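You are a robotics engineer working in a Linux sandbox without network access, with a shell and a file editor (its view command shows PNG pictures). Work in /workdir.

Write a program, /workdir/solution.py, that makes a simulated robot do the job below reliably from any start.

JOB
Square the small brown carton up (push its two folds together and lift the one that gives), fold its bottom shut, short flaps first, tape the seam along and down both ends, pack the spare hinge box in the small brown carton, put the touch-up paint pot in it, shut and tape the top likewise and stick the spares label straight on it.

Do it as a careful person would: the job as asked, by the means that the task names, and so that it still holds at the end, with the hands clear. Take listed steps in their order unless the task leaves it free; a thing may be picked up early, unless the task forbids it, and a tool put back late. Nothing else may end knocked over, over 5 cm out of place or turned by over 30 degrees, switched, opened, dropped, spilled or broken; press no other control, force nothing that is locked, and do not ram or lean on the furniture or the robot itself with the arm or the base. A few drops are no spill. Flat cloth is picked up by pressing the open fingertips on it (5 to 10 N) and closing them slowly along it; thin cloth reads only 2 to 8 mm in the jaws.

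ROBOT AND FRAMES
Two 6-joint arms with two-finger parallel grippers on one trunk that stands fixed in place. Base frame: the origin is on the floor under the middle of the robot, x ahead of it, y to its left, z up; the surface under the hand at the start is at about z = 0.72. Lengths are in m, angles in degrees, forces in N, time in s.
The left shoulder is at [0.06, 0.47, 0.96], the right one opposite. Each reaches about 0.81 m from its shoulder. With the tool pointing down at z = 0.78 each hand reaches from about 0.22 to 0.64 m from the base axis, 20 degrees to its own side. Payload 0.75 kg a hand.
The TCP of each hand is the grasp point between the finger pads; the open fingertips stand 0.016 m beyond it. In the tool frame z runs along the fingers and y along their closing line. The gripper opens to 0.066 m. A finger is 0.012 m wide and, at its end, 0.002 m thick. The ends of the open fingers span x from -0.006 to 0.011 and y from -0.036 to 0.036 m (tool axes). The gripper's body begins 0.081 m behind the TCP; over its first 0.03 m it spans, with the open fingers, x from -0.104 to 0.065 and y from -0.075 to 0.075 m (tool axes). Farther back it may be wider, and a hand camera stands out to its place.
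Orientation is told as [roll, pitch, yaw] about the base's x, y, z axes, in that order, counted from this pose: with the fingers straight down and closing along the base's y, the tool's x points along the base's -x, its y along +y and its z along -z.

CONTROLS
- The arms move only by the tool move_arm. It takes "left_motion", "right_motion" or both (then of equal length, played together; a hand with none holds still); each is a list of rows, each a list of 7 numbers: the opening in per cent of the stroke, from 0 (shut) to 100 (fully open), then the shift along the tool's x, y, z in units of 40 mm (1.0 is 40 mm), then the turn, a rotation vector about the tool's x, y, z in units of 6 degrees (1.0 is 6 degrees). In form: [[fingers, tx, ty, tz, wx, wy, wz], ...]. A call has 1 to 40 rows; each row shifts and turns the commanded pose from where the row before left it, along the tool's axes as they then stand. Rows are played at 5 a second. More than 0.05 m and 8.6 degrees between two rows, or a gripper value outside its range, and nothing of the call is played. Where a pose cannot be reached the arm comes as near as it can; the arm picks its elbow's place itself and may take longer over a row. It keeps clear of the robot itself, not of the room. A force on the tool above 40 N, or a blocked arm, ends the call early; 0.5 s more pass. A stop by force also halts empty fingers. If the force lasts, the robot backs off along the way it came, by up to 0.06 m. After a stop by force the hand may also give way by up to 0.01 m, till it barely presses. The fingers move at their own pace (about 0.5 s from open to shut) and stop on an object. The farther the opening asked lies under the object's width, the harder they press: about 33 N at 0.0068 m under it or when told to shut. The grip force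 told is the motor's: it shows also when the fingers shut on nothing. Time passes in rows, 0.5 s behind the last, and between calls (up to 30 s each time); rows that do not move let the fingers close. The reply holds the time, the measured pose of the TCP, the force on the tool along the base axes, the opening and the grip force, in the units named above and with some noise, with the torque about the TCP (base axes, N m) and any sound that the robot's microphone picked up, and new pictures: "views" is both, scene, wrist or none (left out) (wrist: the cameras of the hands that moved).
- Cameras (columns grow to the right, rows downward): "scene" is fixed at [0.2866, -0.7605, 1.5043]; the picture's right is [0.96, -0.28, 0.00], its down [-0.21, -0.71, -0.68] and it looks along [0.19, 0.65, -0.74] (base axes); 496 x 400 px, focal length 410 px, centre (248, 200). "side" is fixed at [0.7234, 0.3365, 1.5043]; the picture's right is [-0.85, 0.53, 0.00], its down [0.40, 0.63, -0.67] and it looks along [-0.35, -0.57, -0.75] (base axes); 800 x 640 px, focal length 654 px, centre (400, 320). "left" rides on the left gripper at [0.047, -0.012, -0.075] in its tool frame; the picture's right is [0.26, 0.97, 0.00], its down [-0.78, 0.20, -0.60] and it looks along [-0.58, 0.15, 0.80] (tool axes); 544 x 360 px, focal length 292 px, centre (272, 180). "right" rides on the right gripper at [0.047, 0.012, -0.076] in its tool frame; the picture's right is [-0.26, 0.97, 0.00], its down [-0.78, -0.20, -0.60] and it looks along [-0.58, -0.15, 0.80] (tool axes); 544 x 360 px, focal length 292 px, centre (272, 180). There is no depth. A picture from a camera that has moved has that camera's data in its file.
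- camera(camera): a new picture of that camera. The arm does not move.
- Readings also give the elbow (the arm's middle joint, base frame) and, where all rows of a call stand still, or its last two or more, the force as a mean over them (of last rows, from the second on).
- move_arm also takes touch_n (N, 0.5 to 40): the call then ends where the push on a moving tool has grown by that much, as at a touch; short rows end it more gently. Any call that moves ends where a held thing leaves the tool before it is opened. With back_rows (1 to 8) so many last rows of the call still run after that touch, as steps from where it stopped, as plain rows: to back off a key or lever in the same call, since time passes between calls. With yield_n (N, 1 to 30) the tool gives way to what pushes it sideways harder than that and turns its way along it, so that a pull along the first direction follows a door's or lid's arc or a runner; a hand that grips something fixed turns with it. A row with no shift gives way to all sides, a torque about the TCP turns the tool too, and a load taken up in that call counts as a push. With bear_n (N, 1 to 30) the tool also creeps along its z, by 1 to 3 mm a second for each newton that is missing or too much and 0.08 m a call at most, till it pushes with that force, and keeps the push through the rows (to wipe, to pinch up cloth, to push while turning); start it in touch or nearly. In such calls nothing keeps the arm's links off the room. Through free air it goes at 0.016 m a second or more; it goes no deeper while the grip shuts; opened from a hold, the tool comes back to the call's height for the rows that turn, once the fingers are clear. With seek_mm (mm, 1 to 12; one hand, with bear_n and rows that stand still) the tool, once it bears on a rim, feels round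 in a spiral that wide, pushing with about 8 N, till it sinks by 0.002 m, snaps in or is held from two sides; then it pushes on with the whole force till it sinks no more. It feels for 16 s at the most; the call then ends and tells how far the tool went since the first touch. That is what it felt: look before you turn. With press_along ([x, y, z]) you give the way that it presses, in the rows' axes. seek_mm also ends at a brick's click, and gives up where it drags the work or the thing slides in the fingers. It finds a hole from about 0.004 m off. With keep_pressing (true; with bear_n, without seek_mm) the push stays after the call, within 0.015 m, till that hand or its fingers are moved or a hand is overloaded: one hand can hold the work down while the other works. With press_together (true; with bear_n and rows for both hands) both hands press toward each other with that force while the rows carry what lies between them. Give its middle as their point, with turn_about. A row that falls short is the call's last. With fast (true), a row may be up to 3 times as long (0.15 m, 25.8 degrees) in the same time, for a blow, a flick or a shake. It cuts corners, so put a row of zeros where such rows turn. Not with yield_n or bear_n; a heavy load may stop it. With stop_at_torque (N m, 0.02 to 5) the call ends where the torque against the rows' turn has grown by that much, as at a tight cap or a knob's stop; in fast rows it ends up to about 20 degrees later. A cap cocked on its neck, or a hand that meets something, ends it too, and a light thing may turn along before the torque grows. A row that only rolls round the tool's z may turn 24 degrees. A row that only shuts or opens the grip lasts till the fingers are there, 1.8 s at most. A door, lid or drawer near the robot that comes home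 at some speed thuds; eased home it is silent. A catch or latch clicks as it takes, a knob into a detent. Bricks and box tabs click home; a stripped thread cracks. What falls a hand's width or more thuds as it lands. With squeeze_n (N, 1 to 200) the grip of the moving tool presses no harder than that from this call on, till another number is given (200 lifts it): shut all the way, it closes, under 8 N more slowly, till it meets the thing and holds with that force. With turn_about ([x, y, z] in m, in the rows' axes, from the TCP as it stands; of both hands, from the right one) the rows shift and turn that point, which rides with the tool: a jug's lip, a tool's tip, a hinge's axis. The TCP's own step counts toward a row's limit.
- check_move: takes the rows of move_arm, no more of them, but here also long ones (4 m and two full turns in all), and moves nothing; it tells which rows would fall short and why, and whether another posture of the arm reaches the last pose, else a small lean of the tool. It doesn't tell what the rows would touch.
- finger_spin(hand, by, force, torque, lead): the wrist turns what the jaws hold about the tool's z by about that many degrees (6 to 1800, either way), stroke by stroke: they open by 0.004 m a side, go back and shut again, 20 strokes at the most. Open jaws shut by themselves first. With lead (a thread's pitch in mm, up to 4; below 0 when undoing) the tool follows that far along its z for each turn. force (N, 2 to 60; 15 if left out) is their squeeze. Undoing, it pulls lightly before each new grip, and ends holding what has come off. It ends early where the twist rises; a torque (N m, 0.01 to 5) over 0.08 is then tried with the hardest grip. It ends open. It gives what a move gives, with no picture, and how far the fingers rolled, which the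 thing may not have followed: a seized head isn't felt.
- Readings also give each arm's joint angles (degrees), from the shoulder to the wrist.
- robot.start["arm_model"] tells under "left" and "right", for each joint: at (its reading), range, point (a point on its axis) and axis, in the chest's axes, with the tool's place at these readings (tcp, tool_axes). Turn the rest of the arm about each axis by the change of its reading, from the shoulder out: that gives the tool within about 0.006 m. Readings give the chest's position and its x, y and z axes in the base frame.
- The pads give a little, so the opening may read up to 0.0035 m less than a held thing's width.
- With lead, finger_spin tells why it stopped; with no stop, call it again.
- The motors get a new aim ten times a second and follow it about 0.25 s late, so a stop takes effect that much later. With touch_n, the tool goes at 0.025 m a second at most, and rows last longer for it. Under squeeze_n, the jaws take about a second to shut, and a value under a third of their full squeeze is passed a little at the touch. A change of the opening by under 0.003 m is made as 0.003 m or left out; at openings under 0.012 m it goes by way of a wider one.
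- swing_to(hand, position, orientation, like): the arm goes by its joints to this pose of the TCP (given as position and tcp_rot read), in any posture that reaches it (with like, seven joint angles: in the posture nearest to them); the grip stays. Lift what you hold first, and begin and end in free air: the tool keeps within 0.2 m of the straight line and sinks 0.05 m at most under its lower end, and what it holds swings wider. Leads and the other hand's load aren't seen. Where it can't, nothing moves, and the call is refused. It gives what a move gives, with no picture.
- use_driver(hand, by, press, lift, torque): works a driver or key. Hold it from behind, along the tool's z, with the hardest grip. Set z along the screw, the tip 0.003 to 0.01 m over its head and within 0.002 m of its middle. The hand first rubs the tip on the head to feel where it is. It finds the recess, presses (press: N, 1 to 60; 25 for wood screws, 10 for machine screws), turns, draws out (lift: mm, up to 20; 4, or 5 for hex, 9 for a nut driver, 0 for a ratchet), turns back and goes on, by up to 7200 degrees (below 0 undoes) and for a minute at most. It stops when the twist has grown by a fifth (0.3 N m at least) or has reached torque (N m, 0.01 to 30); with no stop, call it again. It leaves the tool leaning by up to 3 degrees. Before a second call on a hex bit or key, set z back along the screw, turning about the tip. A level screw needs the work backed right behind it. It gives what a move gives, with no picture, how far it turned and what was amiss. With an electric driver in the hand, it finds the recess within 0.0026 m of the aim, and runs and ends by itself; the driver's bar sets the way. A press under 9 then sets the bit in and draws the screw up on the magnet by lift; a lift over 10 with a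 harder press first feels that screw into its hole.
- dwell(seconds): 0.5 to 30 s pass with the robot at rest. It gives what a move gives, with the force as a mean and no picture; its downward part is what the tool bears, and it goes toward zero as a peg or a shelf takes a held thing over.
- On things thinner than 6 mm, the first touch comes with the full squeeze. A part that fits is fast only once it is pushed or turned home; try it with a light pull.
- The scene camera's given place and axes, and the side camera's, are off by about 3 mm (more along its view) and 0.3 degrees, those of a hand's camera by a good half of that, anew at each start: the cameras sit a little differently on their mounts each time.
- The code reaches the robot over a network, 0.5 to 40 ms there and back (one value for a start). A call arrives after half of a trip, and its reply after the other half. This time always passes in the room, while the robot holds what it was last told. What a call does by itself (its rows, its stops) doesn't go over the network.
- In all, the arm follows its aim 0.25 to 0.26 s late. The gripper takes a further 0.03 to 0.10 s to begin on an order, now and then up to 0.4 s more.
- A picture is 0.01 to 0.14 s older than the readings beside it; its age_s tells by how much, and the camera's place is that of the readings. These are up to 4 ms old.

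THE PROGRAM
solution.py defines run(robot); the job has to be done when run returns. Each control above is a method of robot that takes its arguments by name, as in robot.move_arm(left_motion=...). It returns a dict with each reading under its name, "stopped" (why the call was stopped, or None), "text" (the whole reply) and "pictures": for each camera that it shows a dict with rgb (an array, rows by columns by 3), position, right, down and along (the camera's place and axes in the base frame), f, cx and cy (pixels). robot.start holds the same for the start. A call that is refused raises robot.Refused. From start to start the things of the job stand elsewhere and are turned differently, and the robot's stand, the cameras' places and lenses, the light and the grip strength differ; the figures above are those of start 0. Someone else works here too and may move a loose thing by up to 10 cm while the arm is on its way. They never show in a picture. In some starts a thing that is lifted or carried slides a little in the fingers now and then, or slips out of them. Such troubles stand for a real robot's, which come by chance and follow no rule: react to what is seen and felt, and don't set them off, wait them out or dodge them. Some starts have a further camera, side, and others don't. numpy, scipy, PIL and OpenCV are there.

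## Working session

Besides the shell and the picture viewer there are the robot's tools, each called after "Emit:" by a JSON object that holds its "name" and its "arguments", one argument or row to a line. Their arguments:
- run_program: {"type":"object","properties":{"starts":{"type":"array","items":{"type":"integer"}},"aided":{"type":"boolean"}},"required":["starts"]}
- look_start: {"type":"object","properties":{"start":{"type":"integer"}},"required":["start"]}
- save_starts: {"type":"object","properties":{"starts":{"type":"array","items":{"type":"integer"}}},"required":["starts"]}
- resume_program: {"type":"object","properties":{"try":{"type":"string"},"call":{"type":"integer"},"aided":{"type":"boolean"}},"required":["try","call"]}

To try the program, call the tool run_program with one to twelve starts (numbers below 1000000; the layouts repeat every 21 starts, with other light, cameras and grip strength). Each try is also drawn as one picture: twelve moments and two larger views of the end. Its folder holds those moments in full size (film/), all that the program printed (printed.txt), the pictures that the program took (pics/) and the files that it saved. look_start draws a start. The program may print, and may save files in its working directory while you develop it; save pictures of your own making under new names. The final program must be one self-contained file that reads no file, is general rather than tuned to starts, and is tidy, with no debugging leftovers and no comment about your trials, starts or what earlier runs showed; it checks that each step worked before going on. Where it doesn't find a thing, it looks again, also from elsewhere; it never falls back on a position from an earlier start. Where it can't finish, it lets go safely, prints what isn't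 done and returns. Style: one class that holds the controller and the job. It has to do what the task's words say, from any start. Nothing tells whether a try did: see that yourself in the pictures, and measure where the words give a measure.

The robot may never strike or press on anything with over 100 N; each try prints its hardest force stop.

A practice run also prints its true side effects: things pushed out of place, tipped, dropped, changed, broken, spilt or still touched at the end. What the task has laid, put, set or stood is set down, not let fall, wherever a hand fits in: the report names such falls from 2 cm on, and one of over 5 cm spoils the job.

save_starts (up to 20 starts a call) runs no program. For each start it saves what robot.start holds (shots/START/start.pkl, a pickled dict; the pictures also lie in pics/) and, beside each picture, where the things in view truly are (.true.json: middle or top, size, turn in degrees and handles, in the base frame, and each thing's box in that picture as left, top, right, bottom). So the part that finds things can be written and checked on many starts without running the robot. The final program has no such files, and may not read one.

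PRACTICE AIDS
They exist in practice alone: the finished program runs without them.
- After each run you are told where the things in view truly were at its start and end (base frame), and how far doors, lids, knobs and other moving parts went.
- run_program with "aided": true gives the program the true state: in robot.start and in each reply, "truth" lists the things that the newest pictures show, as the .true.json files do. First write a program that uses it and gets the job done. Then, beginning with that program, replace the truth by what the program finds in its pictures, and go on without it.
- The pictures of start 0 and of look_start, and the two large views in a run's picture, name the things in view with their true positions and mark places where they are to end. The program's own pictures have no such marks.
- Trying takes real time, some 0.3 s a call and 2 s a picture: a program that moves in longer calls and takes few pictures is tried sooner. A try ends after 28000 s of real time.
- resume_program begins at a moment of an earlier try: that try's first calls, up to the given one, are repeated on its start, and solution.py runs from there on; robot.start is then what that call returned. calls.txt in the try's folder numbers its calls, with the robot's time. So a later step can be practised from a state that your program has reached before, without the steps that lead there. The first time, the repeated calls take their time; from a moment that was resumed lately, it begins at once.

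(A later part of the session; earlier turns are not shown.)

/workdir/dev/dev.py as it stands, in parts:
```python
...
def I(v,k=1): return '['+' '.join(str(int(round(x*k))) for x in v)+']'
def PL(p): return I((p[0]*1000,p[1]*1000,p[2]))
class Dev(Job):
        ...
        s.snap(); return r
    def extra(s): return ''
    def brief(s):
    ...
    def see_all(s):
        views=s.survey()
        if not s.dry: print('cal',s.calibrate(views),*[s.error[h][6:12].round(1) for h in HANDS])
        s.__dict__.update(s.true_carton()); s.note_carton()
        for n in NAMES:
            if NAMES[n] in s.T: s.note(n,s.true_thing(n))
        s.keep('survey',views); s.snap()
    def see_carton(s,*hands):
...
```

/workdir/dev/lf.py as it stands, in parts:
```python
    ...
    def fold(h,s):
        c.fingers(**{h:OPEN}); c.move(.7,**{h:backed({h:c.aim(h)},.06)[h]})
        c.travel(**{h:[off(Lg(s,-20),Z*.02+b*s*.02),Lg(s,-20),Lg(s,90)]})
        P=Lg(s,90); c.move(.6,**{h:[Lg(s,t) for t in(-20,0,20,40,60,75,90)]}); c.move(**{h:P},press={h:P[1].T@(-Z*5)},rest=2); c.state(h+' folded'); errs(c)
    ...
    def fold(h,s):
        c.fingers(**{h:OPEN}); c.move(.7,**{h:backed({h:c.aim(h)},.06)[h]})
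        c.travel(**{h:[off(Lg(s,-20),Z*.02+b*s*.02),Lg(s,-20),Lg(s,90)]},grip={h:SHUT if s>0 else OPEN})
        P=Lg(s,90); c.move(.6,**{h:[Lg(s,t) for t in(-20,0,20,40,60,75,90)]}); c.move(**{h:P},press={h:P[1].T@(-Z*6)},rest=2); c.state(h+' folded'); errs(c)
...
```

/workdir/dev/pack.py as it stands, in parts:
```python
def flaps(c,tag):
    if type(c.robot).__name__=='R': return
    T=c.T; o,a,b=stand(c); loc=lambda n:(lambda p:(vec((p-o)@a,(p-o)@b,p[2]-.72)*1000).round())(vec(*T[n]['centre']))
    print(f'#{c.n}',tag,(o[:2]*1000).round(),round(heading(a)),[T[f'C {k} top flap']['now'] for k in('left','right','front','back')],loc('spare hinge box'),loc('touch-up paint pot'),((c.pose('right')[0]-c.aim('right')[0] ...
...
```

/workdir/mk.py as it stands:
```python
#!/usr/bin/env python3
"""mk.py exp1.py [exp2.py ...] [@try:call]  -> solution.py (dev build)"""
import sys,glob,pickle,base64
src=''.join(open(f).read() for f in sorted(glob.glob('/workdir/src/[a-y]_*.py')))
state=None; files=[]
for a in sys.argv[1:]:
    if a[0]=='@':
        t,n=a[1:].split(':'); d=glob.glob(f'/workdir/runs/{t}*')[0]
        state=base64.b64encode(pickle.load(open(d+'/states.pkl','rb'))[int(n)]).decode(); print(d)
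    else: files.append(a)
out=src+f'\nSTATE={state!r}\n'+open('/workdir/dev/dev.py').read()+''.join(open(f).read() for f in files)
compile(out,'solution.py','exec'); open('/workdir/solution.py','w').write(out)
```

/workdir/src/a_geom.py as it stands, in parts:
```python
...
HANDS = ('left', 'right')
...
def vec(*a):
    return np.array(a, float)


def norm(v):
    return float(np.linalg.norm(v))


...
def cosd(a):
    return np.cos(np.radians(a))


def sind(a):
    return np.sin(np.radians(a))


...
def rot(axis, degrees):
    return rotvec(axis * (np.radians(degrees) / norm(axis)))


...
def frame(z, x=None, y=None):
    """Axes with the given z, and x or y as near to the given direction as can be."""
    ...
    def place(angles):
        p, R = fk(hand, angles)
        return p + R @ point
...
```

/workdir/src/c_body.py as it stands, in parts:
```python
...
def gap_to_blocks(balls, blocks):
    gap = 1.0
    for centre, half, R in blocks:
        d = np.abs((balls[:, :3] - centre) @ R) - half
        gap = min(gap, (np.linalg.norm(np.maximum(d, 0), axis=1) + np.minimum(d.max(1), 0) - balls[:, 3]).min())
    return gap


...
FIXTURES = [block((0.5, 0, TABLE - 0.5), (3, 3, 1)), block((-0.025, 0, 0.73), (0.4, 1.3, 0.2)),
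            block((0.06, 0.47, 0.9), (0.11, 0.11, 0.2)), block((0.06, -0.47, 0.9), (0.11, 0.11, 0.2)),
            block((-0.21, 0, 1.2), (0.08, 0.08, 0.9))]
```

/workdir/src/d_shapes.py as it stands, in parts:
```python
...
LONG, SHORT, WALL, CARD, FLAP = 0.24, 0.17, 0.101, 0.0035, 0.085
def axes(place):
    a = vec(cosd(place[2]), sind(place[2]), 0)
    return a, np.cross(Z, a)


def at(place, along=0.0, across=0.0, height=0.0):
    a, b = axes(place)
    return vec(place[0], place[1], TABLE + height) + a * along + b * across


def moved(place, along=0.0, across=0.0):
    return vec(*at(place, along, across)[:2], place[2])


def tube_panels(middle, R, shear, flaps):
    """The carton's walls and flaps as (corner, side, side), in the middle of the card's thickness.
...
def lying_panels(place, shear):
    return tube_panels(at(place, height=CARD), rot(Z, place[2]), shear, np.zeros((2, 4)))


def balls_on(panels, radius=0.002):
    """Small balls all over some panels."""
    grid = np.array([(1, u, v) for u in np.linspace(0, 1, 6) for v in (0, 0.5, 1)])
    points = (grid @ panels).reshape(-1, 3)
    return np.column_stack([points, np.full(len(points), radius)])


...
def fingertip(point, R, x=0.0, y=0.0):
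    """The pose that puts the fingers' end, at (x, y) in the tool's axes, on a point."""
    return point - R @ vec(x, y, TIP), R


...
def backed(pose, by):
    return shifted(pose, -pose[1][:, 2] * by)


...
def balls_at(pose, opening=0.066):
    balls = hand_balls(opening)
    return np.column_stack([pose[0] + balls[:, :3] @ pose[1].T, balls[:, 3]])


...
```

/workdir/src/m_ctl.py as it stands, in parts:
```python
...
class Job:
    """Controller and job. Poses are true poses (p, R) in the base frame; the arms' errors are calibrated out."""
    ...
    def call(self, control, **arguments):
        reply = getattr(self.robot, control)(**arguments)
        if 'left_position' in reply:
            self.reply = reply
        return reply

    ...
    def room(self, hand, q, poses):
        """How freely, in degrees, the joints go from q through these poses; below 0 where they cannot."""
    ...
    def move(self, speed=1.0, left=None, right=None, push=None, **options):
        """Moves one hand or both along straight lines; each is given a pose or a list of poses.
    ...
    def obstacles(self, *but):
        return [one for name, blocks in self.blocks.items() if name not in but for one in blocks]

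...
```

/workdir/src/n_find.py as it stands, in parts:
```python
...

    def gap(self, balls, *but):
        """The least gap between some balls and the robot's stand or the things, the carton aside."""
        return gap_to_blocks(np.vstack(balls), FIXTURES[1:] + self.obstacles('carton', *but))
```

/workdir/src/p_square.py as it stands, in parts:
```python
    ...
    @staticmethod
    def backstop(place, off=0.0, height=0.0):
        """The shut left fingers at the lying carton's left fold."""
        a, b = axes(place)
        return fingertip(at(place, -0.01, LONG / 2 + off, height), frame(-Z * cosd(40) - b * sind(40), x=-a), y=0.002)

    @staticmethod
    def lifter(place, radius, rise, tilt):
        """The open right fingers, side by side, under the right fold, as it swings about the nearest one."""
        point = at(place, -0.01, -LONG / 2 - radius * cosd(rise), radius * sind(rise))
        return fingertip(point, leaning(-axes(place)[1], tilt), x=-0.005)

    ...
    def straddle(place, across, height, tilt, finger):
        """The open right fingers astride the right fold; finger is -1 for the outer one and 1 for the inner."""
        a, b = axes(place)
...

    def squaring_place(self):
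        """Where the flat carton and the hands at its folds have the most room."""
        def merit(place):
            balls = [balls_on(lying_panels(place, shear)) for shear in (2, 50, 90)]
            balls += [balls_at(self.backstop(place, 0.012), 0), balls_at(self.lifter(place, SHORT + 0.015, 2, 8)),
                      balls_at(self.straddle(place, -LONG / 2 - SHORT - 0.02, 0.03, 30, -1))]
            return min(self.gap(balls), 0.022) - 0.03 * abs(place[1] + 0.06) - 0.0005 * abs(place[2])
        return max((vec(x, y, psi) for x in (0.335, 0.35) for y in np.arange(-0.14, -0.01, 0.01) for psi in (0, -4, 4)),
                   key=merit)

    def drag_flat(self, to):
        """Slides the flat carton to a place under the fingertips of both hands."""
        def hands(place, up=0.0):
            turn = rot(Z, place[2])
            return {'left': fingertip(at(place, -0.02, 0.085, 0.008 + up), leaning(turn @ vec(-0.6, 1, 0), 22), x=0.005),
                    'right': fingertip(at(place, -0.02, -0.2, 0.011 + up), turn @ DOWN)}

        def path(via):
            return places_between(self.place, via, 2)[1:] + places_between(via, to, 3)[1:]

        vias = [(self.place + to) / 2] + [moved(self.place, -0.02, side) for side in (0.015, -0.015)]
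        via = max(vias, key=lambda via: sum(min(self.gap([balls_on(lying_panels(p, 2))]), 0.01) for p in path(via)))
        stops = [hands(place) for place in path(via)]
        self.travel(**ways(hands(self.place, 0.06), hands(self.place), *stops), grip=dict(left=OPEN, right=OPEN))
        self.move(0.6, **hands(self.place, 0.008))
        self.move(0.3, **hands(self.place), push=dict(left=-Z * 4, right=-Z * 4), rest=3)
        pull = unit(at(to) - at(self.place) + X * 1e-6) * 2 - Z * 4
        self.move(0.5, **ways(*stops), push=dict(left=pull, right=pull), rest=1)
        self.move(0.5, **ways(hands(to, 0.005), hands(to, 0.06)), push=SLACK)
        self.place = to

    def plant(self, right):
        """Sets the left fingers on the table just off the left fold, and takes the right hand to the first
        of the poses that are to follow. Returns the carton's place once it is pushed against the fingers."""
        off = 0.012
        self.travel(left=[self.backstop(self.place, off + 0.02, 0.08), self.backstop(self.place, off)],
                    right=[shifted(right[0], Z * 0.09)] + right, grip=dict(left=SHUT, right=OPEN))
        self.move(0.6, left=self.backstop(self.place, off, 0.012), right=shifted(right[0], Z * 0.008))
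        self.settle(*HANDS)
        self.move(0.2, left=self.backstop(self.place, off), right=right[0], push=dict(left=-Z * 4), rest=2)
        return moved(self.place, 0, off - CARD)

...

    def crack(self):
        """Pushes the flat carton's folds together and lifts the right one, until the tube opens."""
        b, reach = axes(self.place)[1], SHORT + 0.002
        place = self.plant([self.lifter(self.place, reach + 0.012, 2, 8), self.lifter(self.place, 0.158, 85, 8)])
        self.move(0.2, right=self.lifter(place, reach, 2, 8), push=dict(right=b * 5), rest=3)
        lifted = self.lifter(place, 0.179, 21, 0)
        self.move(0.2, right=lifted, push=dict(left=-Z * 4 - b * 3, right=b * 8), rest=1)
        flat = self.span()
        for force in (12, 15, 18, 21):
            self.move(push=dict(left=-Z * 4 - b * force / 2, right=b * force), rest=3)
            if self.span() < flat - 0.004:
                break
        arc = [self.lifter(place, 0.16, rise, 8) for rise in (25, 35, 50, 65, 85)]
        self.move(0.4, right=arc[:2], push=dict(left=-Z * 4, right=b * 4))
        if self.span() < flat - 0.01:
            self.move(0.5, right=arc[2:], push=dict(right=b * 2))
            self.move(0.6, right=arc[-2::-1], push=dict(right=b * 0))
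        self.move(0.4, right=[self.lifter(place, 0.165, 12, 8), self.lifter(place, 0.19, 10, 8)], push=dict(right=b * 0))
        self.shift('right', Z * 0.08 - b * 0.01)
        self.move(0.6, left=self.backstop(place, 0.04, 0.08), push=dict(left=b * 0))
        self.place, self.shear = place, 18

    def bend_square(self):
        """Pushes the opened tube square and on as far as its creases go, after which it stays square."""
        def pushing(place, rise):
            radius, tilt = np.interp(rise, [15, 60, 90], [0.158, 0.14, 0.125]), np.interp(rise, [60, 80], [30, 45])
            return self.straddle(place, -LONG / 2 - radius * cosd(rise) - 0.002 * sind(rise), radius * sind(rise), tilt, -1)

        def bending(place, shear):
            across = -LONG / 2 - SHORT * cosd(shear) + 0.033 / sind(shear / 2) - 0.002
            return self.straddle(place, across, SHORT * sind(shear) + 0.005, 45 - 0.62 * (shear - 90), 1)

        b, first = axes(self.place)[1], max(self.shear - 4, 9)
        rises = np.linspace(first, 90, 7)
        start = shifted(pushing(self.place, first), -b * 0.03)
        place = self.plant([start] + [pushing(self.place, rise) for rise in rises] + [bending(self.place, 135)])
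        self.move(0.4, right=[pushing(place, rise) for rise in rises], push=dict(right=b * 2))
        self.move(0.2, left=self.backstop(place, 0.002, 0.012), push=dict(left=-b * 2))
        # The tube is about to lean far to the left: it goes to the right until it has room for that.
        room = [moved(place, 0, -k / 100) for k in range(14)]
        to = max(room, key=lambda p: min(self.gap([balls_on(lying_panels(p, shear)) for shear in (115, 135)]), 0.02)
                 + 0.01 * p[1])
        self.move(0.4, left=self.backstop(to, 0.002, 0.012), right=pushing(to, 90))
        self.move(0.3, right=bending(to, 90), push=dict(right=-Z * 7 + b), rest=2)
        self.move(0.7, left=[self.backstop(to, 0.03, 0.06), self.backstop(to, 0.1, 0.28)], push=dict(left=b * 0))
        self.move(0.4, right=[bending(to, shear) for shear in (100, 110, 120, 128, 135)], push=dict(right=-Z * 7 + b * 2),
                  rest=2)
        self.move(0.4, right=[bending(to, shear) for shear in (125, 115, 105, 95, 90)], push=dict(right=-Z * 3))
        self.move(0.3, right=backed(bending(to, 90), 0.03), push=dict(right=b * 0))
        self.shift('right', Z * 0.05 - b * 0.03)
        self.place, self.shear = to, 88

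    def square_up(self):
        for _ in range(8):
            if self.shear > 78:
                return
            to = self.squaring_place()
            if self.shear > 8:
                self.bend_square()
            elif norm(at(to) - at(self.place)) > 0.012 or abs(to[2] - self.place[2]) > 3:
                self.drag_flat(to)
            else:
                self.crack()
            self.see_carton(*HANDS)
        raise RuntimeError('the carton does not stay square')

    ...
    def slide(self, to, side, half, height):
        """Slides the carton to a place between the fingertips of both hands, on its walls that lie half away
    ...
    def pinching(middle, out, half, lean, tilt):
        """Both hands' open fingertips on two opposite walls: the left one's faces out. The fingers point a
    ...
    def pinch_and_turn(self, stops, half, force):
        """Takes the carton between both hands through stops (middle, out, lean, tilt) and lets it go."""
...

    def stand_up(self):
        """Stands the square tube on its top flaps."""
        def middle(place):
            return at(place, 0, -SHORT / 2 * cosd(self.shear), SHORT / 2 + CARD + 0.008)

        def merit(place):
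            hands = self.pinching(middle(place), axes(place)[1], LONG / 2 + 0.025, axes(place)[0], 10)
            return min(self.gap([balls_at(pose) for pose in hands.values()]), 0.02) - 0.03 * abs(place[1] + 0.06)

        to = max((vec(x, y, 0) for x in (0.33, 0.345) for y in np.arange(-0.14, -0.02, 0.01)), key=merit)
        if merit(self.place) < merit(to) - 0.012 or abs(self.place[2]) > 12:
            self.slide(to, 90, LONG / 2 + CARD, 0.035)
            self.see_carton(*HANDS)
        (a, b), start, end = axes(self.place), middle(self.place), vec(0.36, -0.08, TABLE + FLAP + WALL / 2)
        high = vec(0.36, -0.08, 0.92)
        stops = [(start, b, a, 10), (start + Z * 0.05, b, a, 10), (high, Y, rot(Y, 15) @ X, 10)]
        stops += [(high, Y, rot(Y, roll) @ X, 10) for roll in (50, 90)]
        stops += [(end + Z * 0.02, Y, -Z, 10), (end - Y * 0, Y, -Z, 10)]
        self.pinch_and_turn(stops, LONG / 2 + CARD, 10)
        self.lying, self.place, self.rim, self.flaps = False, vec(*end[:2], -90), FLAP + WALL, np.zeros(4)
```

Emit:
{"name": "run_program", "arguments": {
  "starts": [0,10],
  "aided": true
}}

```text
start 0: the program ran to its end; ended at 233 s after 135 calls; force stops 0; side effects: none; picture: runs/066_start0/film.png
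truly, at the start (base frame, m): small brown carton middle [0.407, -0.115, 0.722], turned -96.0 degrees; spare hinge box middle [0.418, -0.448, 0.741], turned 14.0 degrees; small brown carton inside top [0.363, -0.11, 0.808], turned -96.0 degrees; touch-up paint pot middle [0.558, -0.436, 0.748], turned -112.0 degrees; spares label middle [0.467, 0.099, 0.795], turned -81.0 degrees; small brown carton left bottom flap middle [0.322, -0.07, 0.729], turned to 0.0 degrees (shut 90.0, open 0.0); small brown carton front bottom flap middle [0.314, -0.105, 0.722], turned to 0.0 degrees (shut 90.0, open 0.0); small brown carton left wall middle [0.411, -0.08, 0.729], turned to 2.0 degrees (shut 90.0, open 0.0); small brown carton back wall middle [0.389, -0.284, 0.732], turned to 178.0 degrees (shut 90.0, open 0.0); small brown carton right wall middle [0.385, -0.319, 0.725], turned to 2.0 degrees (shut 90.0, open 0.0); small brown carton back bottom flap middle [0.296, -0.274, 0.732], turned to 0.0 degrees (shut 90.0, open 0.0); small brown carton right bottom flap middle [0.296, -0.309, 0.725], turned to -0.0 degrees (shut 90.0, open 0.0); label feeder middle [0.493, 0.104, 0.757], turned -81.0 degrees; small brown carton back top flap middle [0.482, -0.294, 0.732], turned to 0.0 degrees (shut 90.0, open 0.0); small brown carton left top flap middle [0.5, -0.089, 0.729], turned to 0.0 degrees (shut 90.0, open 0.0); small brown carton front top flap middle [0.501, -0.125, 0.722], turned to 0.0 degrees (shut 90.0, open 0.0)
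truly, at the end (base frame, m): small brown carton middle [0.381, -0.093, 0.722], turned -90.0 degrees; spare hinge box middle [0.418, -0.448, 0.741], turned 14.0 degrees; small brown carton inside top [0.337, -0.093, 0.809], turned -90.0 degrees; touch-up paint pot middle [0.558, -0.436, 0.748], turned -112.0 degrees; spares label middle [0.467, 0.099, 0.795], turned -81.0 degrees; small brown carton back bottom flap middle [0.288, -0.113, 0.894], turned to 0.0 degrees (shut 90.0, open 0.0); small brown carton back wall middle [0.382, -0.113, 0.894], turned to 96.7 degrees (shut 90.0, open 0.0); small brown carton right bottom flap middle [0.292, -0.224, 0.808], turned to 1.3 degrees (shut 90.0, open 0.0); small brown carton right wall middle [0.382, -0.225, 0.808], turned to 83.3 degrees (shut 90.0, open 0.0); small brown carton left bottom flap middle [0.291, 0.018, 0.808], turned to 0.2 degrees (shut 90.0, open 0.0); small brown carton back top flap middle [0.475, -0.113, 0.894], turned to 0.0 degrees (shut 90.0, open 0.0); small brown carton left wall middle [0.381, 0.019, 0.808], turned to 83.3 degrees (shut 90.0, open 0.0); small brown carton right top flap middle [0.472, -0.224, 0.808], turned to 1.0 degrees (shut 90.0, open 0.0); small brown carton left top flap middle [0.471, 0.019, 0.808], turned to 0.0 degrees (shut 90.0, open 0.0)
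truly, parts that move: small brown carton left bottom flap turns from 90 (shut) to 0 (open) degrees: 0 at the start, 0 to 0.3 on the way, 0.2 at the end; small brown carton front bottom flap turns from 90 (shut) to 0 (open) degrees: 0 at the start, -0.6 to 1 on the way, -0.1 at the end; small brown carton left wall turns from 90 (shut) to 0 (open) degrees: 2 at the start, 2 to 135 on the way, 83.3 at the end; small brown carton back wall turns from 90 (shut) to 0 (open) degrees: 178 at the start, 45 to 178 on the way, 96.7 at the end; small brown carton right wall turns from 90 (shut) to 0 (open) degrees: 2 at the start, 2 to 135 on the way, 83.3 at the end; small brown carton back bottom flap turns from 90 (shut) to 0 (open) degrees: 0 at the start, 0 to 0 on the way, 0 at the end; small brown carton right bottom flap turns from 90 (shut) to 0 (open) degrees: -0 at the start, -0 to 2.2 on the way, 1.3 at the end; small brown carton back top flap turns from 90 (shut) to 0 (open) degrees: 0 at the start, 0 to 0 on the way, 0 at the end
cal 3983 [-0.3 -0.5 -0.2  1.  -0.3 -0.2] [-0.8 -0.1 -0.3  2.3 -0.2  1.5]
#36 see_carton:1081 [335 -98 4] off [0 2 0] 2 
#60 see_carton:1081 [340 -91 3] off [6 -1 -1] 16 
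#81 see_carton:1081 [341 -209 1] off [-4 -17 -2] 74 
#102 see_carton:1081 [339 -214 0] off [-2 -13 -1] 83 
#113 see_carton:1081 [322 -65 -8] off [-8 -5 -8] 90 
ERROR ['experiment:1093', 'see_carton:1080'] RuntimeError('fell C[381 -93 722] -90 t0 w83')

start 10: the program ran to its end; ended at 276 s after 171 calls; force stops 0; side effects: none; picture: runs/066_start10/film.png
truly, at the start (base frame, m): small brown carton middle [0.42, -0.015, 0.722], turned -85.0 degrees; spare hinge box middle [0.453, -0.429, 0.741], turned -104.0 degrees; small brown carton inside top [0.375, -0.019, 0.808], turned -85.0 degrees; touch-up paint pot middle [0.56, -0.414, 0.748], turned -125.0 degrees; spares label middle [0.587, 0.168, 0.795], turned -119.0 degrees; small brown carton back wall middle [0.436, -0.184, 0.732], turned to 178.0 degrees (shut 90.0, open 0.0); small brown carton back top flap middle [0.529, -0.175, 0.732], turned to 0.0 degrees (shut 90.0, open 0.0); small brown carton back bottom flap middle [0.342, -0.192, 0.732], turned to 0.0 degrees (shut 90.0, open 0.0); small brown carton left bottom flap middle [0.327, 0.012, 0.729], turned to 0.0 degrees (shut 90.0, open 0.0); small brown carton front bottom flap middle [0.326, -0.023, 0.722], turned to 0.0 degrees (shut 90.0, open 0.0); small brown carton left wall middle [0.416, 0.02, 0.729], turned to 2.0 degrees (shut 90.0, open 0.0); red tape gun middle [0.434, -0.557, 0.749], turned -1.0 degrees; small brown carton left top flap middle [0.506, 0.029, 0.729], turned to 0.0 degrees (shut 90.0, open 0.0); carton leaflet middle [0.799, -0.185, 0.853], turned -92.0 degrees; small brown carton front top flap middle [0.513, -0.006, 0.722], turned to 0.0 degrees (shut 90.0, open 0.0)
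truly, at the end (base frame, m): small brown carton middle [0.336, -0.044, 0.722], turned -90.0 degrees; spare hinge box middle [0.453, -0.429, 0.741], turned -104.0 degrees; small brown carton inside top [0.292, -0.045, 0.808], turned -90.0 degrees; touch-up paint pot middle [0.56, -0.414, 0.748], turned -125.0 degrees; spares label middle [0.587, 0.168, 0.795], turned -119.0 degrees; small brown carton back bottom flap middle [0.244, -0.215, 0.732], turned to 0.0 degrees (shut 90.0, open 0.0); small brown carton back wall middle [0.338, -0.214, 0.732], turned to 178.0 degrees (shut 90.0, open 0.0); small brown carton left bottom flap middle [0.246, -0.01, 0.728], turned to 0.2 degrees (shut 90.0, open 0.0); small brown carton left wall middle [0.336, -0.009, 0.729], turned to 2.0 degrees (shut 90.0, open 0.0); small brown carton front bottom flap middle [0.243, -0.045, 0.722], turned to 0.1 degrees (shut 90.0, open 0.0); small brown carton back top flap middle [0.432, -0.214, 0.732], turned to 0.0 degrees (shut 90.0, open 0.0); small brown carton left top flap middle [0.426, -0.009, 0.729], turned to 0.0 degrees (shut 90.0, open 0.0); small brown carton front top flap middle [0.43, -0.044, 0.722], turned to 0.0 degrees (shut 90.0, open 0.0); red tape gun middle [0.434, -0.557, 0.749], turned -1.0 degrees
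truly, parts that move: small brown carton back wall turns from 90 (shut) to 0 (open) degrees: 178 at the start, 178 to 178 on the way, 178 at the end; small brown carton back top flap turns from 90 (shut) to 0 (open) degrees: 0 at the start, 0 to 0 on the way, 0 at the end; small brown carton back bottom flap turns from 90 (shut) to 0 (open) degrees: 0 at the start, 0 to 0 on the way, 0 at the end; small brown carton left bottom flap turns from 90 (shut) to 0 (open) degrees: 0 at the start, 0 to 0.2 on the way, 0.2 at the end; small brown carton front bottom flap turns from 90 (shut) to 0 (open) degrees: 0 at the start, 0 to 0.1 on the way, 0.1 at the end; small brown carton left wall turns from 90 (shut) to 0 (open) degrees: 2 at the start, 2 to 2 on the way, 2 at the end; small brown carton left top flap turns from 90 (shut) to 0 (open) degrees: 0 at the start, 0 to 0 on the way, 0 at the end; small brown carton front top flap turns from 90 (shut) to 0 (open) degrees: 0 at the start, 0 to 0 on the way, 0 at the end
cal 2937 [ 0.1  0.1 -0.4 -0.3  0.6 -2.8] [ 1.3  0.  -0.  -4.1  0.6 -4.5]
#36 see_carton:1081 [335 -56 2] off [0 4 2] 2 
#55 see_carton:1081 [335 -53 2] off [0 -5 0] 2 
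#76 see_carton:1081 [334 -49 3] off [-1 -4 1] 2 
#97 see_carton:1081 [332 -46 4] off [-2 -5 1] 2 
#108 see_carton:1081 [335 -61 0] off [0 -1 0] 2 
#129 see_carton:1081 [336 -53 0] off [1 -1 0] 2 
#150 see_carton:1081 [336 -51 0] off [0 -6 0] 2 
#171 see_carton:1081 [336 -44 0] off [0 -2 0] 2 
ERROR ['experiment:1093', 'square_up:932'] RuntimeError('the carton does not stay square')
```

```bash
cd /workdir && sed -n '/^#3[7-9] \|^#4[0-9] \|^#5[0-2] /p' runs/066_start10/trace.txt | grep -v see_ | cut -c1-130; echo; sed -n '/^#4[0-9] \|^#5[0-2] \|^#6[4-9] \|^#7[0-4] \|^#1[12][0-9] /p' runs/066_start0/trace.txt | grep -v see_| cut -c1-130
```

```text
#37 plant:856 C[335 -56 722] -88 t0 w2  R[1 1 2][2 1 4] 
#38 plant:856 C[335 -56 722] -88 t0 w2 L[0 -3 6][1 -1 2]  
#39 plant:858 C[335 -56 722] -88 t0 w2 L[1 -3 5][-4 4 4] R[2 1 2][0 1 3] 
#40 plant:859 C[335 -56 722] -88 t0 w2 L[-1 -1 1][-4 3 4] R[1 -1 0][0 -1 4] 
#41 plant:860 C[335 -56 722] -88 t0 w2 L[-1 0 -1][-7 8 14] R[-1 -1 0][-6 -2 4] 
#42 crack:872 C[335 -45 722] -88 t0 w2  R[6 5 3][-5 -3 3] 
#43 crack:874 C[335 -46 722] -88 t0 w2 L[-1 -1 -1][-6 8 10] R[6 12 5][0 -1 -6] 
#44 crack:877 C[335 -53 722] -88 t0 w2 L[-5 -7 -1][-3 4 4] R[8 17 7][-1 -1 -6] 
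#45 crack:881 C[335 -53 722] -88 t0 w2 L[-4 -6 -1][2 -4 5] R[3 3 2][0 0 -6] 
#46 crack:883 C[335 -53 722] -88 t0 w2  R[3 1 1][-6 -5 0] 
#47 crack:884 C[335 -53 722] -88 t0 w2  R[3 1 0][1 0 4] 
#48 crack:885 C[335 -53 722] -88 t0 w2  R[4 2 0][6 2 -6] 
#49 crack:886 C[335 -53 722] -88 t0 w2  R[2 -2 1][0 1 -6] 
#50 crack:887 C[335 -53 722] -88 t0 w2 L[-1 1 -1][5 -5 -6]  

#40 plant:859 C[335 -98 722] -86 t0 w2 L[2 -2 2][2 0 3] R[1 1 0][1 0 3] 
#41 plant:859 C[335 -98 722] -86 t0 w2 L[-2 2 -2][1 0 1] R[-2 0 -1][-2 1 2] 
#42 plant:859 C[335 -98 722] -86 t0 w2 L[-2 0 -1][-4 3 5] R[-2 0 -1][-2 1 1] 
#43 plant:860 C[335 -98 722] -86 t0 w2 L[2 -2 1][-5 6 14] R[-1 0 0][-2 -1 4] 
#44 crack:872 C[338 -91 722] -86 t0 w2  R[3 2 0][-3 -5 4] 
#45 crack:874 C[340 -89 739] -86 t8 w2 L[2 -1 0][-6 12 15] R[4 3 3][0 -7 -6] 
#46 crack:877 C[340 -89 740] -86 t9 w2 L[3 -2 0][-8 16 15] R[5 3 4][2 -10 -6] 
#47 crack:877 C[340 -89 740] -86 t9 w2 L[3 -2 0][-5 14 13] R[5 3 4][-2 -14 -3] 
#48 crack:877 C[340 -89 740] -86 t9 w2 L[3 -2 0][-8 18 12] R[5 3 4][-2 -17 -2] 
#49 crack:877 C[340 -89 740] -86 t9 w2 L[3 -2 0][-10 21 13] R[6 3 5][2 -19 1] 
#50 crack:881 C[341 -91 722] -86 t0 w33 L[3 -1 0][-6 7 13] R[6 -11 2][-1 -12 -1] 
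#51 crack:883 C[341 -92 723] -86 t1 w88  R[6 0 3][-4 -6 4] 
#52 crack:884 C[340 -91 722] -86 t1 w27  R[4 -8 1][3 -6 6] 
#64 plant:859 C[340 -91 722] -87 t0 w16 L[-2 1 -2][-2 0 3] R[1 0 0][1 0 3] 
#65 plant:859 C[340 -91 722] -87 t0 w16 L[-2 2 -3][2 -2 -4]  
#66 plant:859 C[340 -91 722] -87 t0 w16 L[-2 1 -2][0 0 -5]  
#67 plant:860 C[340 -91 722] -87 t0 w16 L[2 -1 1][-8 9 10] R[0 0 -1][2 0 4] 
#68 bend_square:904 C[340 -85 722] -88 t0 w90  R[7 -5 7][-12 -16 19] 
#69 bend_square:905 C[344 -84 722] -89 t0 w91 L[5 4 -7][2 1 -11]  
#70 bend_square:910 C[349 -194 722] -90 t0 w91 L[10 5 0][-6 15 4] R[5 -1 7][6 -2 5] 
#71 bend_square:911 C[348 -195 722] -90 t0 w91  R[4 -1 5][2 -2 12] 
#72 bend_square:912 C[348 -195 722] -90 t0 w91 L[0 0 1][-1 -1 -5]  
#73 bend_square:913 C[345 -198 722] -90 t0 w135  R[6 -1 4][-9 -10 20] 
#74 bend_square:915 C[340 -209 722] -89 t0 w101  R[-2 6 2][0 2 12] 
#114 pinch_and_turn:976 C[322 -66 722] -98 t0 w90 L[0 -2 5][-1 1 3]  
#115 pinch_and_turn:976 C[322 -66 722] -98 t0 w90  R[1 -2 1][1 0 4] 
#116 pinch_and_turn:977 C[322 -66 722] -98 t0 w90 L[3 -4 5][-2 2 5] R[4 1 2][-1 0 5] 
#117 pinch_and_turn:978 C[322 -66 722] -98 t0 w90 L[-3 -2 0][1 -2 2] R[0 0 0][4 1 2] 
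#118 pinch_and_turn:978 C[322 -66 722] -98 t0 w90 L[-3 1 -1][1 -2 -1]  
#119 pinch_and_turn:978 C[322 -66 722] -98 t0 w90 L[0 2 -3][-2 2 -2]  
#120 pinch_and_turn:979 C[322 -66 722] -98 t0 w90 L[4 2 1][-3 3 2] R[2 -1 1][-5 -4 -5] 
#121 pinch_and_turn:980 C[323 -65 722] -98 t0 w90 L[5 2 0][0 11 1] R[2 0 1][-7 -13 -5] 
#122 pinch_and_turn:982 C[323 -66 770] -98 t1 w90 L[2 1 -2][6 6 -10] R[0 0 0][0 -9 -10] 
#123 pinch_and_turn:982 C[338 -77 826] -93 t13 w92 L[7 5 -1][5 6 -8] R[-6 4 0][-2 -8 -7] 
#124 pinch_and_turn:982 C[328 -80 837] -93 t26 w97 L[7 3 8][0 9 -2] R[-4 2 -1][-1 -9 -8] 
#125 pinch_and_turn:982 C[326 -82 839] -95 t33 w104 L[7 1 10][-5 10 7] R[-7 4 0][-8 -8 2] 
#126 pinch_and_turn:982 C[338 -87 796] -95 t27 w108 L[6 1 5][-3 10 4] R[-8 7 3][-7 -7 5] 
#127 pinch_and_turn:982 C[369 -102 766] -91 t11 w115 L[1 -2 4][-4 8 4] R[-7 8 3][-5 -4 4] 
#128 pinch_and_turn:983 C[378 -93 733] -90 t4 w100 L[5 2 2][-4 3 3] R[2 1 2][-4 -1 4] 
#129 pinch_and_turn:985 C[381 -95 722] -90 t0 w87 L[2 2 -1][6 -4 -7] R[-4 1 -2][4 2 -4] 
```

```bash
cd /workdir && sed -n '/^#7[4-7] \|^#9[0-8] \|^#10[3-9] \|^#11[0] /p' runs/066_start0/trace.txt | cut -c1-130; python3 - <<'E'
import re
s=open('/workdir/src/p_square.py').read()
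s=s.replace('''    def backstop(place, off=0.0, height=0.0):
        """The shut left fingers at the lying carton's left fold."""
        a, b = axes(place)
        return fingertip(at(place, -0.01, LONG / 2 + off, height), frame(-Z * cosd(40) - b * sind(40), x=-a), y=0.002)
''','''    def backstop(place, off=0.0, height=0.0, roll=0.0):
        """The shut left fingers at the lying carton's left fold."""
        a, b = axes(place)
        R = frame(-Z * cosd(40) - b * sind(40), x=-a) @ rot(Z, roll)
        return fingertip(at(place, -0.01, LONG / 2 + off, height), R, x=0.005 * np.sign(roll), y=0.002)
''')
s=s.replace('''    def plant(self, right):''','''    def plant(self, right, roll=0.0):''')
s=s.replace("self.backstop(self.place, off + 0.02, 0.08), self.backstop(self.place, off)]","self.backstop(self.place, off + 0.02, 0.08), self.backstop(self.place, off, 0, roll)]")
s=s.replace("self.backstop(self.place, off, 0.012), right=shifted","self.backstop(self.place, off, 0.012, roll), right=shifted")
s=s.replace("left=self.backstop(self.place, off), right=right[0]","left=self.backstop(self.place, off, 0, roll), right=right[0]")
s=s.replace("def crack(self):","def crack(self, roll):").replace("reach + 0.012, 2, 8), self.lifter(self.place, 0.158, 85, 8)])","reach + 0.012, 0.8, 8), self.lifter(self.place, 0.158, 85, 8)], roll)")
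s=s.replace("self.lifter(place, reach, 2, 8), push","self.lifter(place, reach, 0.6, 8), push")
s=s.replace("for _ in range(8):\n            if self.shear > 78","rolls = itertools.cycle((10, 0, 18))\n        for _ in range(9):\n            if self.shear > 78").replace("self.crack()","self.crack(next(rolls))")
s=s.replace('''push=dict(right=-Z * 7 + b * 2),
                  rest=2)''','''push=dict(right=-Z * 7 + b * 2))
        self.call('dwell', seconds=6)''')
open('/workdir/src/p_square.py','w').write(s)
E
cat > dev/x.py <<'E'
def experiment(c):
    c.crack(10); c.see_carton(*HANDS)
    if c.shear>8: c.bend_square(); c.see_carton(*HANDS)
E
./mk.py dev/x.py @066_start10:36
```

```text
#74 bend_square:915 C[340 -209 722] -89 t0 w101  R[-2 6 2][0 2 12] 
#75 bend_square:916 C[341 -209 722] -89 t0 w88  R[2 -1 0][0 0 -6] 
#76 bend_square:917 C[341 -209 722] -89 t0 w78  R[1 -2 0][1 1 -6] 
#77 see_carton:1077 C[341 -209 722] -89 t0 w74 L[-1 1 5][-7 9 -5]  
#90 bend_square:905 C[342 -232 723] -90 t1 w105 L[3 2 -9][4 -2 -10]  
#91 bend_square:910 C[342 -232 724] -90 t1 w105 L[3 2 -9][4 -2 -10] R[2 -3 2][1 -5 9] 
#92 bend_square:911 C[342 -232 724] -90 t1 w105  R[1 -1 0][1 -2 8] 
#93 bend_square:912 C[341 -232 722] -90 t0 w104 L[-1 -1 -1][1 -1 -4]  
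#94 bend_square:913 C[345 -205 722] -90 t0 w135  R[5 -1 4][-7 -9 17] 
#95 bend_square:915 C[338 -214 722] -90 t0 w99  R[0 4 3][-1 4 11] 
#96 bend_square:916 C[339 -214 722] -90 t0 w87  R[2 -1 1][0 1 -5] 
#97 bend_square:917 C[339 -214 722] -90 t0 w84  R[1 -2 1][0 0 -5] 
#98 see_carton:1077 C[339 -214 722] -90 t0 w83 L[0 1 5][-7 9 -5]  
#103 slide:950 C[339 -214 722] -90 t0 w83  R[3 3 3][2 -1 3] 
#104 slide:950 C[339 -214 722] -90 t0 w83 L[0 -3 5][2 -1 3]  
#105 slide:951 C[339 -214 722] -90 t0 w83 L[1 -2 7][-4 6 4] R[2 0 2][0 -2 3] 
#106 slide:952 C[338 -212 722] -90 t0 w82 L[4 -3 8][-6 12 5] R[1 0 1][2 -4 0] 
#107 slide:953 C[326 -69 722] -96 t0 w91 L[0 -5 5][6 -3 -6] R[11 -9 2][-5 -11 4] 
#108 slide:954 C[322 -65 722] -98 t0 w90 L[1 -3 3][5 -5 -6] R[1 0 2][4 2 -5] 
#109 see_carton:1077 C[322 -65 722] -98 t0 w90 L[2 1 4][-4 6 -5]  
#110 see_carton:1077 C[322 -65 722] -98 t0 w90  R[1 -2 1][-3 -4 -5] 
/workdir/runs/066_start10
```

Emit:
{"name": "resume_program", "arguments": {
  "try": "066_start10",
  "call": 36,
  "aided": true
}}

```text
start 10: the program ran to its end; ended at 136 s after 46 calls; force stops 0; side effects: none; picture: runs/067_start10/film.png
truly, at the start (base frame, m): small brown carton middle [0.42, -0.015, 0.722], turned -85.0 degrees; spare hinge box middle [0.453, -0.429, 0.741], turned -104.0 degrees; small brown carton inside top [0.375, -0.019, 0.808], turned -85.0 degrees; touch-up paint pot middle [0.56, -0.414, 0.748], turned -125.0 degrees; spares label middle [0.587, 0.168, 0.795], turned -119.0 degrees; small brown carton back wall middle [0.436, -0.184, 0.732], turned to 178.0 degrees (shut 90.0, open 0.0); small brown carton back top flap middle [0.529, -0.175, 0.732], turned to 0.0 degrees (shut 90.0, open 0.0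); small brown carton back bottom flap middle [0.342, -0.192, 0.732], turned to 0.0 degrees (shut 90.0, open 0.0); small brown carton left bottom flap middle [0.327, 0.012, 0.729], turned to 0.0 degrees (shut 90.0, open 0.0); small brown carton front bottom flap middle [0.326, -0.023, 0.722], turned to 0.0 degrees (shut 90.0, open 0.0); small brown carton left wall middle [0.416, 0.02, 0.729], turned to 2.0 degrees (shut 90.0, open 0.0); red tape gun middle [0.434, -0.557, 0.749], turned -1.0 degrees; small brown carton left top flap middle [0.506, 0.029, 0.729], turned to 0.0 degrees (shut 90.0, open 0.0); carton leaflet middle [0.799, -0.185, 0.853], turned -92.0 degrees; small brown carton front top flap middle [0.513, -0.006, 0.722], turned to 0.0 degrees (shut 90.0, open 0.0)
truly, at the end (base frame, m): small brown carton middle [0.334, -0.058, 0.722], turned -88.0 degrees; spare hinge box middle [0.453, -0.429, 0.741], turned -104.0 degrees; small brown carton inside top [0.289, -0.059, 0.808], turned -88.0 degrees; touch-up paint pot middle [0.56, -0.414, 0.748], turned -125.0 degrees; spares label middle [0.587, 0.168, 0.795], turned -119.0 degrees; small brown carton back bottom flap middle [0.24, -0.056, 0.895], turned to 0.0 degrees (shut 90.0, open 0.0); small brown carton back wall middle [0.334, -0.054, 0.895], turned to 88.6 degrees (shut 90.0, open 0.0); small brown carton right bottom flap middle [0.247, -0.18, 0.809], turned to 0.0 degrees (shut 90.0, open 0.0); small brown carton right wall middle [0.337, -0.178, 0.809], turned to 91.4 degrees (shut 90.0, open 0.0); small brown carton left bottom flap middle [0.24, 0.063, 0.809], turned to 0.2 degrees (shut 90.0, open 0.0); small brown carton left wall middle [0.33, 0.066, 0.809], turned to 91.4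 degrees (shut 90.0, open 0.0); small brown carton back top flap middle [0.427, -0.051, 0.895], turned to 0.0 degrees (shut 90.0, open 0.0); small brown carton right top flap middle [0.427, -0.175, 0.809], turned to -0.0 degrees (shut 90.0, open 0.0); small brown carton left top flap middle [0.42, 0.068, 0.809], turned to 0.0 degrees (shut 90.0, open 0.0); small brown carton front bottom flap middle [0.24, -0.061, 0.722], turned to 0.6 degrees (shut 90.0, open 0.0)
truly, parts that move: small brown carton back wall turns from 90 (shut) to 0 (open) degrees: 178 at the start, 45 to 178 on the way, 88.6 at the end; small brown carton back top flap turns from 90 (shut) to 0 (open) degrees: 0 at the start, 0 to 0 on the way, 0 at the end; small brown carton back bottom flap turns from 90 (shut) to 0 (open) degrees: 0 at the start, 0 to 0 on the way, 0 at the end; small brown carton left bottom flap turns from 90 (shut) to 0 (open) degrees: 0 at the start, 0 to 0.2 on the way, 0.2 at the end; small brown carton front bottom flap turns from 90 (shut) to 0 (open) degrees: 0 at the start, 0 to 0.7 on the way, 0.6 at the end; small brown carton left wall turns from 90 (shut) to 0 (open) degrees: 2 at the start, 2 to 135 on the way, 91.4 at the end; small brown carton left top flap turns from 90 (shut) to 0 (open) degrees: 0 at the start, 0 to 0 on the way, 0 at the end; small brown carton front top flap turns from 90 (shut) to 0 (open) degrees: 0 at the start, 0 to 0.3 on the way, 0.3 at the end
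#60 see_carton:1083 [337 -44 1] off [2 4 -1] 15 
#82 see_carton:1083 [334 -58 2] off [-3 -22 1] 91
```

```bash
cd /workdir && grep -v see_ runs/067_start10/trace.txt | cut -c1-130
```

```text
#37 plant:857 C[335 -56 722] -88 t0 w2  R[1 1 2][1 0 3] 
#38 plant:857 C[335 -56 722] -88 t0 w2 L[1 -2 5][1 0 3]  
#39 plant:859 C[335 -56 722] -88 t0 w2 L[1 -3 5][-3 5 4] R[2 0 3][0 1 4] 
#40 plant:860 C[335 -56 722] -88 t0 w2 L[0 -3 1][-3 1 4] R[0 -1 -1][-3 -1 2] 
#41 plant:860 C[335 -56 722] -88 t0 w2 L[-2 0 -1][0 -2 2]  
#42 plant:860 C[335 -56 722] -88 t0 w2 L[-2 2 -2][-4 2 2]  
#43 plant:861 C[335 -56 722] -88 t0 w2 L[-1 1 0][-6 10 16] R[0 -1 0][-4 -1 4] 
#44 crack:873 C[336 -45 722] -88 t0 w2  R[5 5 3][-4 -4 3] 
#45 crack:875 C[338 -44 740] -88 t9 w2 L[3 1 0][-4 8 9] R[7 5 3][-1 -5 -6] 
#46 crack:878 C[340 -44 741] -88 t9 w2 L[4 1 0][-2 9 9] R[9 6 5][0 -8 -4] 
#47 crack:878 C[340 -43 741] -88 t9 w2 L[6 2 0][-2 10 7] R[10 6 6][0 -12 -4] 
#48 crack:878 C[341 -42 741] -88 t9 w2 L[6 2 0][-2 13 6] R[12 8 7][-1 -14 -4] 
#49 crack:878 C[342 -44 722] -88 t0 w25 L[5 2 0][-4 14 7] R[13 16 9][0 -11 -2] 
#50 crack:882 C[341 -41 722] -89 t0 w33 L[10 5 0][1 4 10] R[6 -5 2][-1 -8 -3] 
#51 crack:884 C[341 -42 723] -89 t1 w84  R[7 -3 4][-4 -7 2] 
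#52 crack:885 C[338 -42 722] -89 t0 w27  R[3 -3 1][3 -1 4] 
#53 crack:886 C[337 -44 722] -89 t0 w15  R[2 1 -1][6 2 -6] 
#54 crack:887 C[337 -44 722] -89 t0 w15  R[2 1 2][-1 0 -7] 
#55 crack:888 C[337 -44 722] -89 t0 w15 L[-3 3 -2][5 -4 -6]  
#61 plant:857 C[337 -44 722] -89 t0 w15  R[2 0 2][2 0 3] 
#62 plant:857 C[337 -44 722] -89 t0 w15 L[0 -2 4][2 -1 3]  
#63 plant:859 C[337 -44 722] -89 t0 w15 L[3 -2 5][-3 5 6] R[3 0 3][2 1 3] 
#64 plant:860 C[337 -44 722] -89 t0 w15 L[2 -1 1][1 0 4] R[0 -1 -1][0 0 2] 
#65 plant:860 C[337 -44 722] -89 t0 w15 L[-3 1 -2][1 -1 2]  
#66 plant:860 C[337 -44 722] -89 t0 w15 L[-1 1 -2][0 0 -1]  
#67 plant:861 C[337 -44 722] -89 t0 w15 L[-1 1 -1][-4 8 13] R[-1 0 -2][-2 0 3] 
#68 bend_square:905 C[341 -34 723] -88 t0 w90  R[6 -4 5][-11 -17 16] 
#69 bend_square:906 C[344 -33 724] -89 t1 w91 L[2 6 -6][6 0 -14]  
#70 bend_square:911 C[344 -33 724] -89 t1 w91 L[2 6 -6][6 1 -13] R[7 -1 6][-6 -10 9] 
#71 bend_square:912 C[344 -32 724] -89 t1 w91  R[7 0 4][6 1 11] 
#72 bend_square:913 C[342 -32 722] -89 t0 w89 L[-2 0 1][0 0 -5]  
#73 bend_square:914 C[339 -38 722] -89 t0 w135  R[2 0 3][-7 -12 17] 
#75 bend_square:916 C[334 -58 722] -88 t0 w102  R[-2 1 0][6 6 0] 
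#76 bend_square:917 C[334 -58 722] -88 t0 w92  R[-1 -2 -1][6 6 -4] 
#77 bend_square:918 C[334 -58 722] -88 t0 w91  R[0 -1 -1][-2 0 -5] 
```

```bash
cd /workdir
python3 - <<'E'
s=open('/workdir/src/n_find.py').read()
s=s[:s.index("    def gap(self")]+'''    def gap(self, balls):
        """The least gap between some balls and the robot's stand or the things, the carton aside."""
        return gap_to_blocks(np.vstack(balls), FIXTURES[1:] + self.obstacles('carton'))

    def roomiest(self, best, bulk, xs, ys, headings):
        """The place near the best one, give or take xs, ys and headings, where the balls bulk(place) have room."""
        def merit(place):
            gaps = [min(self.gap([balls]), 0.02) for balls in bulk(place)]
            return min(gaps) + 0.3 * np.mean(gaps) - 0.04 * norm((place - best) * vec(1, 1, 0.003))
        return max((best + step for step in itertools.product(xs, ys, headings)), key=merit)
'''
open('/workdir/src/n_find.py','w').write(s)
s=open('/workdir/src/p_square.py').read()
a=s.index("        def merit(place):\n            balls = [balls_on(lying_panels(place, shear))"); b=s.index("    def drag_flat")
s=s[:a]+'''        def bulk(place):
            return [balls_on(lying_panels(place, shear)) for shear in (2, 90)] + [
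                balls_at(self.backstop(place, 0.012), 0), balls_at(self.lifter(place, SHORT + 0.015, 1, 8)),
                balls_at(self.straddle(place, -LONG / 2 - SHORT - 0.02, 0.03, 30, -1))]
        return self.roomiest(vec(0.335, -0.06, 0), bulk, (0, 0.015), np.arange(-8, 5) / 100, (0, -4, 4))

'''+s[b:]
s=s.replace("for force in (12, 15, 18, 21):\n            self.move(push=dict(left=-Z * 4 - b * force / 2, right=b * force), rest=3)","for force in (14, 18, 21, 24, 27):\n            self.move(push=dict(left=-Z * 3 - b * force / 2, right=b * force), rest=4)")
s=s.replace('''        room = [moved(place, 0, -k / 100) for k in range(14)]
        to = max(room, key=lambda p: min(self.gap([balls_on(lying_panels(p, shear)) for shear in (115, 135)]), 0.02)
                 + 0.01 * p[1])
''','''        to = self.roomiest(place, lambda p: [balls_on(lying_panels(p, shear)) for shear in (110, 135)],
                           (0,), -np.arange(14) / 100, (0,))
''')
s=s.replace("for shear in (125, 115, 105, 95, 90)], push=dict(right=-Z * 3))\n        self.move(0.3, right=backed(bending(to, 90), 0.03)","for shear in (125, 115, 105, 100)], push=dict(right=-Z * 2))\n        self.move(0.3, right=backed(bending(to, 95), 0.03)")
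s=s.replace("self.place, self.shear = to, 88","self.place, self.shear = moved(to, 0, -0.005), 90")
a=s.index("    def stand_up(self):")
s=s[:a]+'''    def pinched_bulk(self, stop, half):
        """Balls on the hands at a stop of pinch_and_turn."""
        return np.vstack([balls_at(pose) for pose in self.pinching(stop[0], stop[1], half, *stop[2:]).values()])

    def stand_up(self):
        """Stands the square tube on its top flaps."""
        half = LONG / 2 + CARD

        def taking(place):
            a, b = axes(place)
            return at(place, 0, -SHORT / 2 * cosd(self.shear), SHORT / 2 + CARD + 0.008), b, a, 10

        def rolled(place, height, roll):
            a, b = axes(place)
            return at(place, height=height), b, rot(b, roll) @ a, 10

        def lying_bulk(place):
            return [balls_on(lying_panels(place, 90)), self.pinched_bulk(taking(place), half + 0.015)]

        def rolling(place):
            return [rolled(place, 0.2, roll) for roll in (15, 50, 90)] + [
                rolled(place, FLAP + WALL / 2 + up, 90) for up in (0.02, 0)]

        def rolling_bulk(place):
            tubes = [tube_panels(middle - np.cross(lean, out) * SHORT / 2, frame(np.cross(lean, out), x=lean), 90,
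                                 np.zeros((2, 4))) for middle, out, lean, _ in rolling(place)]
            return [balls_on(np.vstack(tubes)), self.pinched_bulk(rolling(place)[-1], half + 0.02)]

        ys = np.arange(-9, 4) / 100
        to = self.roomiest(vec(0.335, -0.06, 0), lying_bulk, (0, 0.015), ys, (0,))
        if self.gap(lying_bulk(self.place)) < min(self.gap(lying_bulk(to)), 0.015) - 0.008 or abs(self.place[2]) > 12:
            self.slide(to, 90, half, 0.035)
            self.see_carton(*HANDS)
        end = self.roomiest(vec(0.36, -0.07, 0), rolling_bulk, (-0.01, 0, 0.015), ys, (0,))
        first = taking(self.place)
        self.pinch_and_turn([first, (first[0] + Z * 0.06, *first[1:])] + rolling(end), half, 10)
        self.lying, self.place, self.rim, self.flaps = False, end - vec(0, 0, 90), FLAP + WALL, np.zeros(4)
'''
open('/workdir/src/p_square.py','w').write(s)
s=open('/workdir/dev/dev.py').read()
s=s.replace("    def extra(s)","""    def roomiest(s,best,bulk,*a):
        p=Job.roomiest(s,best,bulk,*a); f=traceback.extract_stack()[-2]; print('room',f.name,PL(p),I([s.gap([b]) for b in bulk(p)],1000),file=None if s.dry else s.trace); return p
    def extra(s)""")
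open('/workdir/dev/dev.py','w').write(s)
E
cat > dev/x.py <<'E'
def experiment(c):
    c.see_all(); c.square_up(); c.stand_up(); c.see_carton(*HANDS)
E
./mk.py dev/x.py && for i in 0 1 2 3 4 7 11 13 14 15 16; do echo "== $i" $(./dry.py $i | uniq | sed 's/room //;s/squaring_place/sq/;s/bend_square/bend/;s/stand_up/up/' | awk '!s[$0]++' | cut -c1-200); done
```

```text
== 0 sq [335 -70 -4] [-2 -5 -4 27 54] bend [336 -173 -4] [16 16] up [335 -100 0] [14 14] WARN q3 left 65 slide:956 up [350 -100 0] [14 13]
== 1 sq [335 -20 0] [22 22 38 26 21] bend [335 -93 0] [22 20] up [335 -40 0] [22 22] up [350 -40 0] [43 19]
== 2 sq [335 -60 0] [22 22 41 45 77] bend [335 -83 0] [22 21] up [335 -60 0] [22 43] up [360 -70 0] [50 46]
== 3 sq [335 -50 0] [22 22 35 22 53] bend [335 -113 0] [22 21] up [335 -60 0] [22 21] up [360 -70 0] [45 23]
== 4 sq [335 -40 0] [22 22 36 21 61] bend [335 -103 0] [22 21] up [335 -50 0] [22 22] up [360 -70 0] [47 20]
== 7 sq [335 -70 0] [20 7 31 9 29] bend [335 -163 0] [22 20] up [335 -80 0] [17 14] up [350 -80 0] [21 21] WARN q3 left 58 pinch_and_turn:982
== 11 sq [335 -70 0] [22 22 41 19 23] WARN q3 left 65 drag_flat:850 WARN q3 left 65 drag_flat:851 WARN q3 left 65 drag_flat:852 bend [335 -143 0] [22 22] up [335 -70 0] [22 31] WARN q3 left 63 slide:956 up [360 -70 0] [25 24]
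== 13 sq [335 -50 0] [22 22 75 59 77] bend [335 -33 0] [22 22] up [335 -60 0] [22 45] up [360 -70 0] [50 58]
== 14 sq [335 -90 0] [19 16 9 10 29] bend [335 -173 0] [22 22] up [335 -90 0] [16 21] up [350 -90 0] [19 24] WARN q3 left 64 pinch_and_turn:982
== 15 sq [335 -40 0] [22 22 41 26 52] bend [335 -93 0] [22 22] up [335 -60 0] [22 21] up [350 -70 0] [45 24]
== 16 sq [335 -70 0] [15 12 11 4 19] bend [335 -153 0] [22 21] up [350 -80 0] [22 16] WARN q3 left 60 slide:956 up [350 -70 0] [17 14]
```

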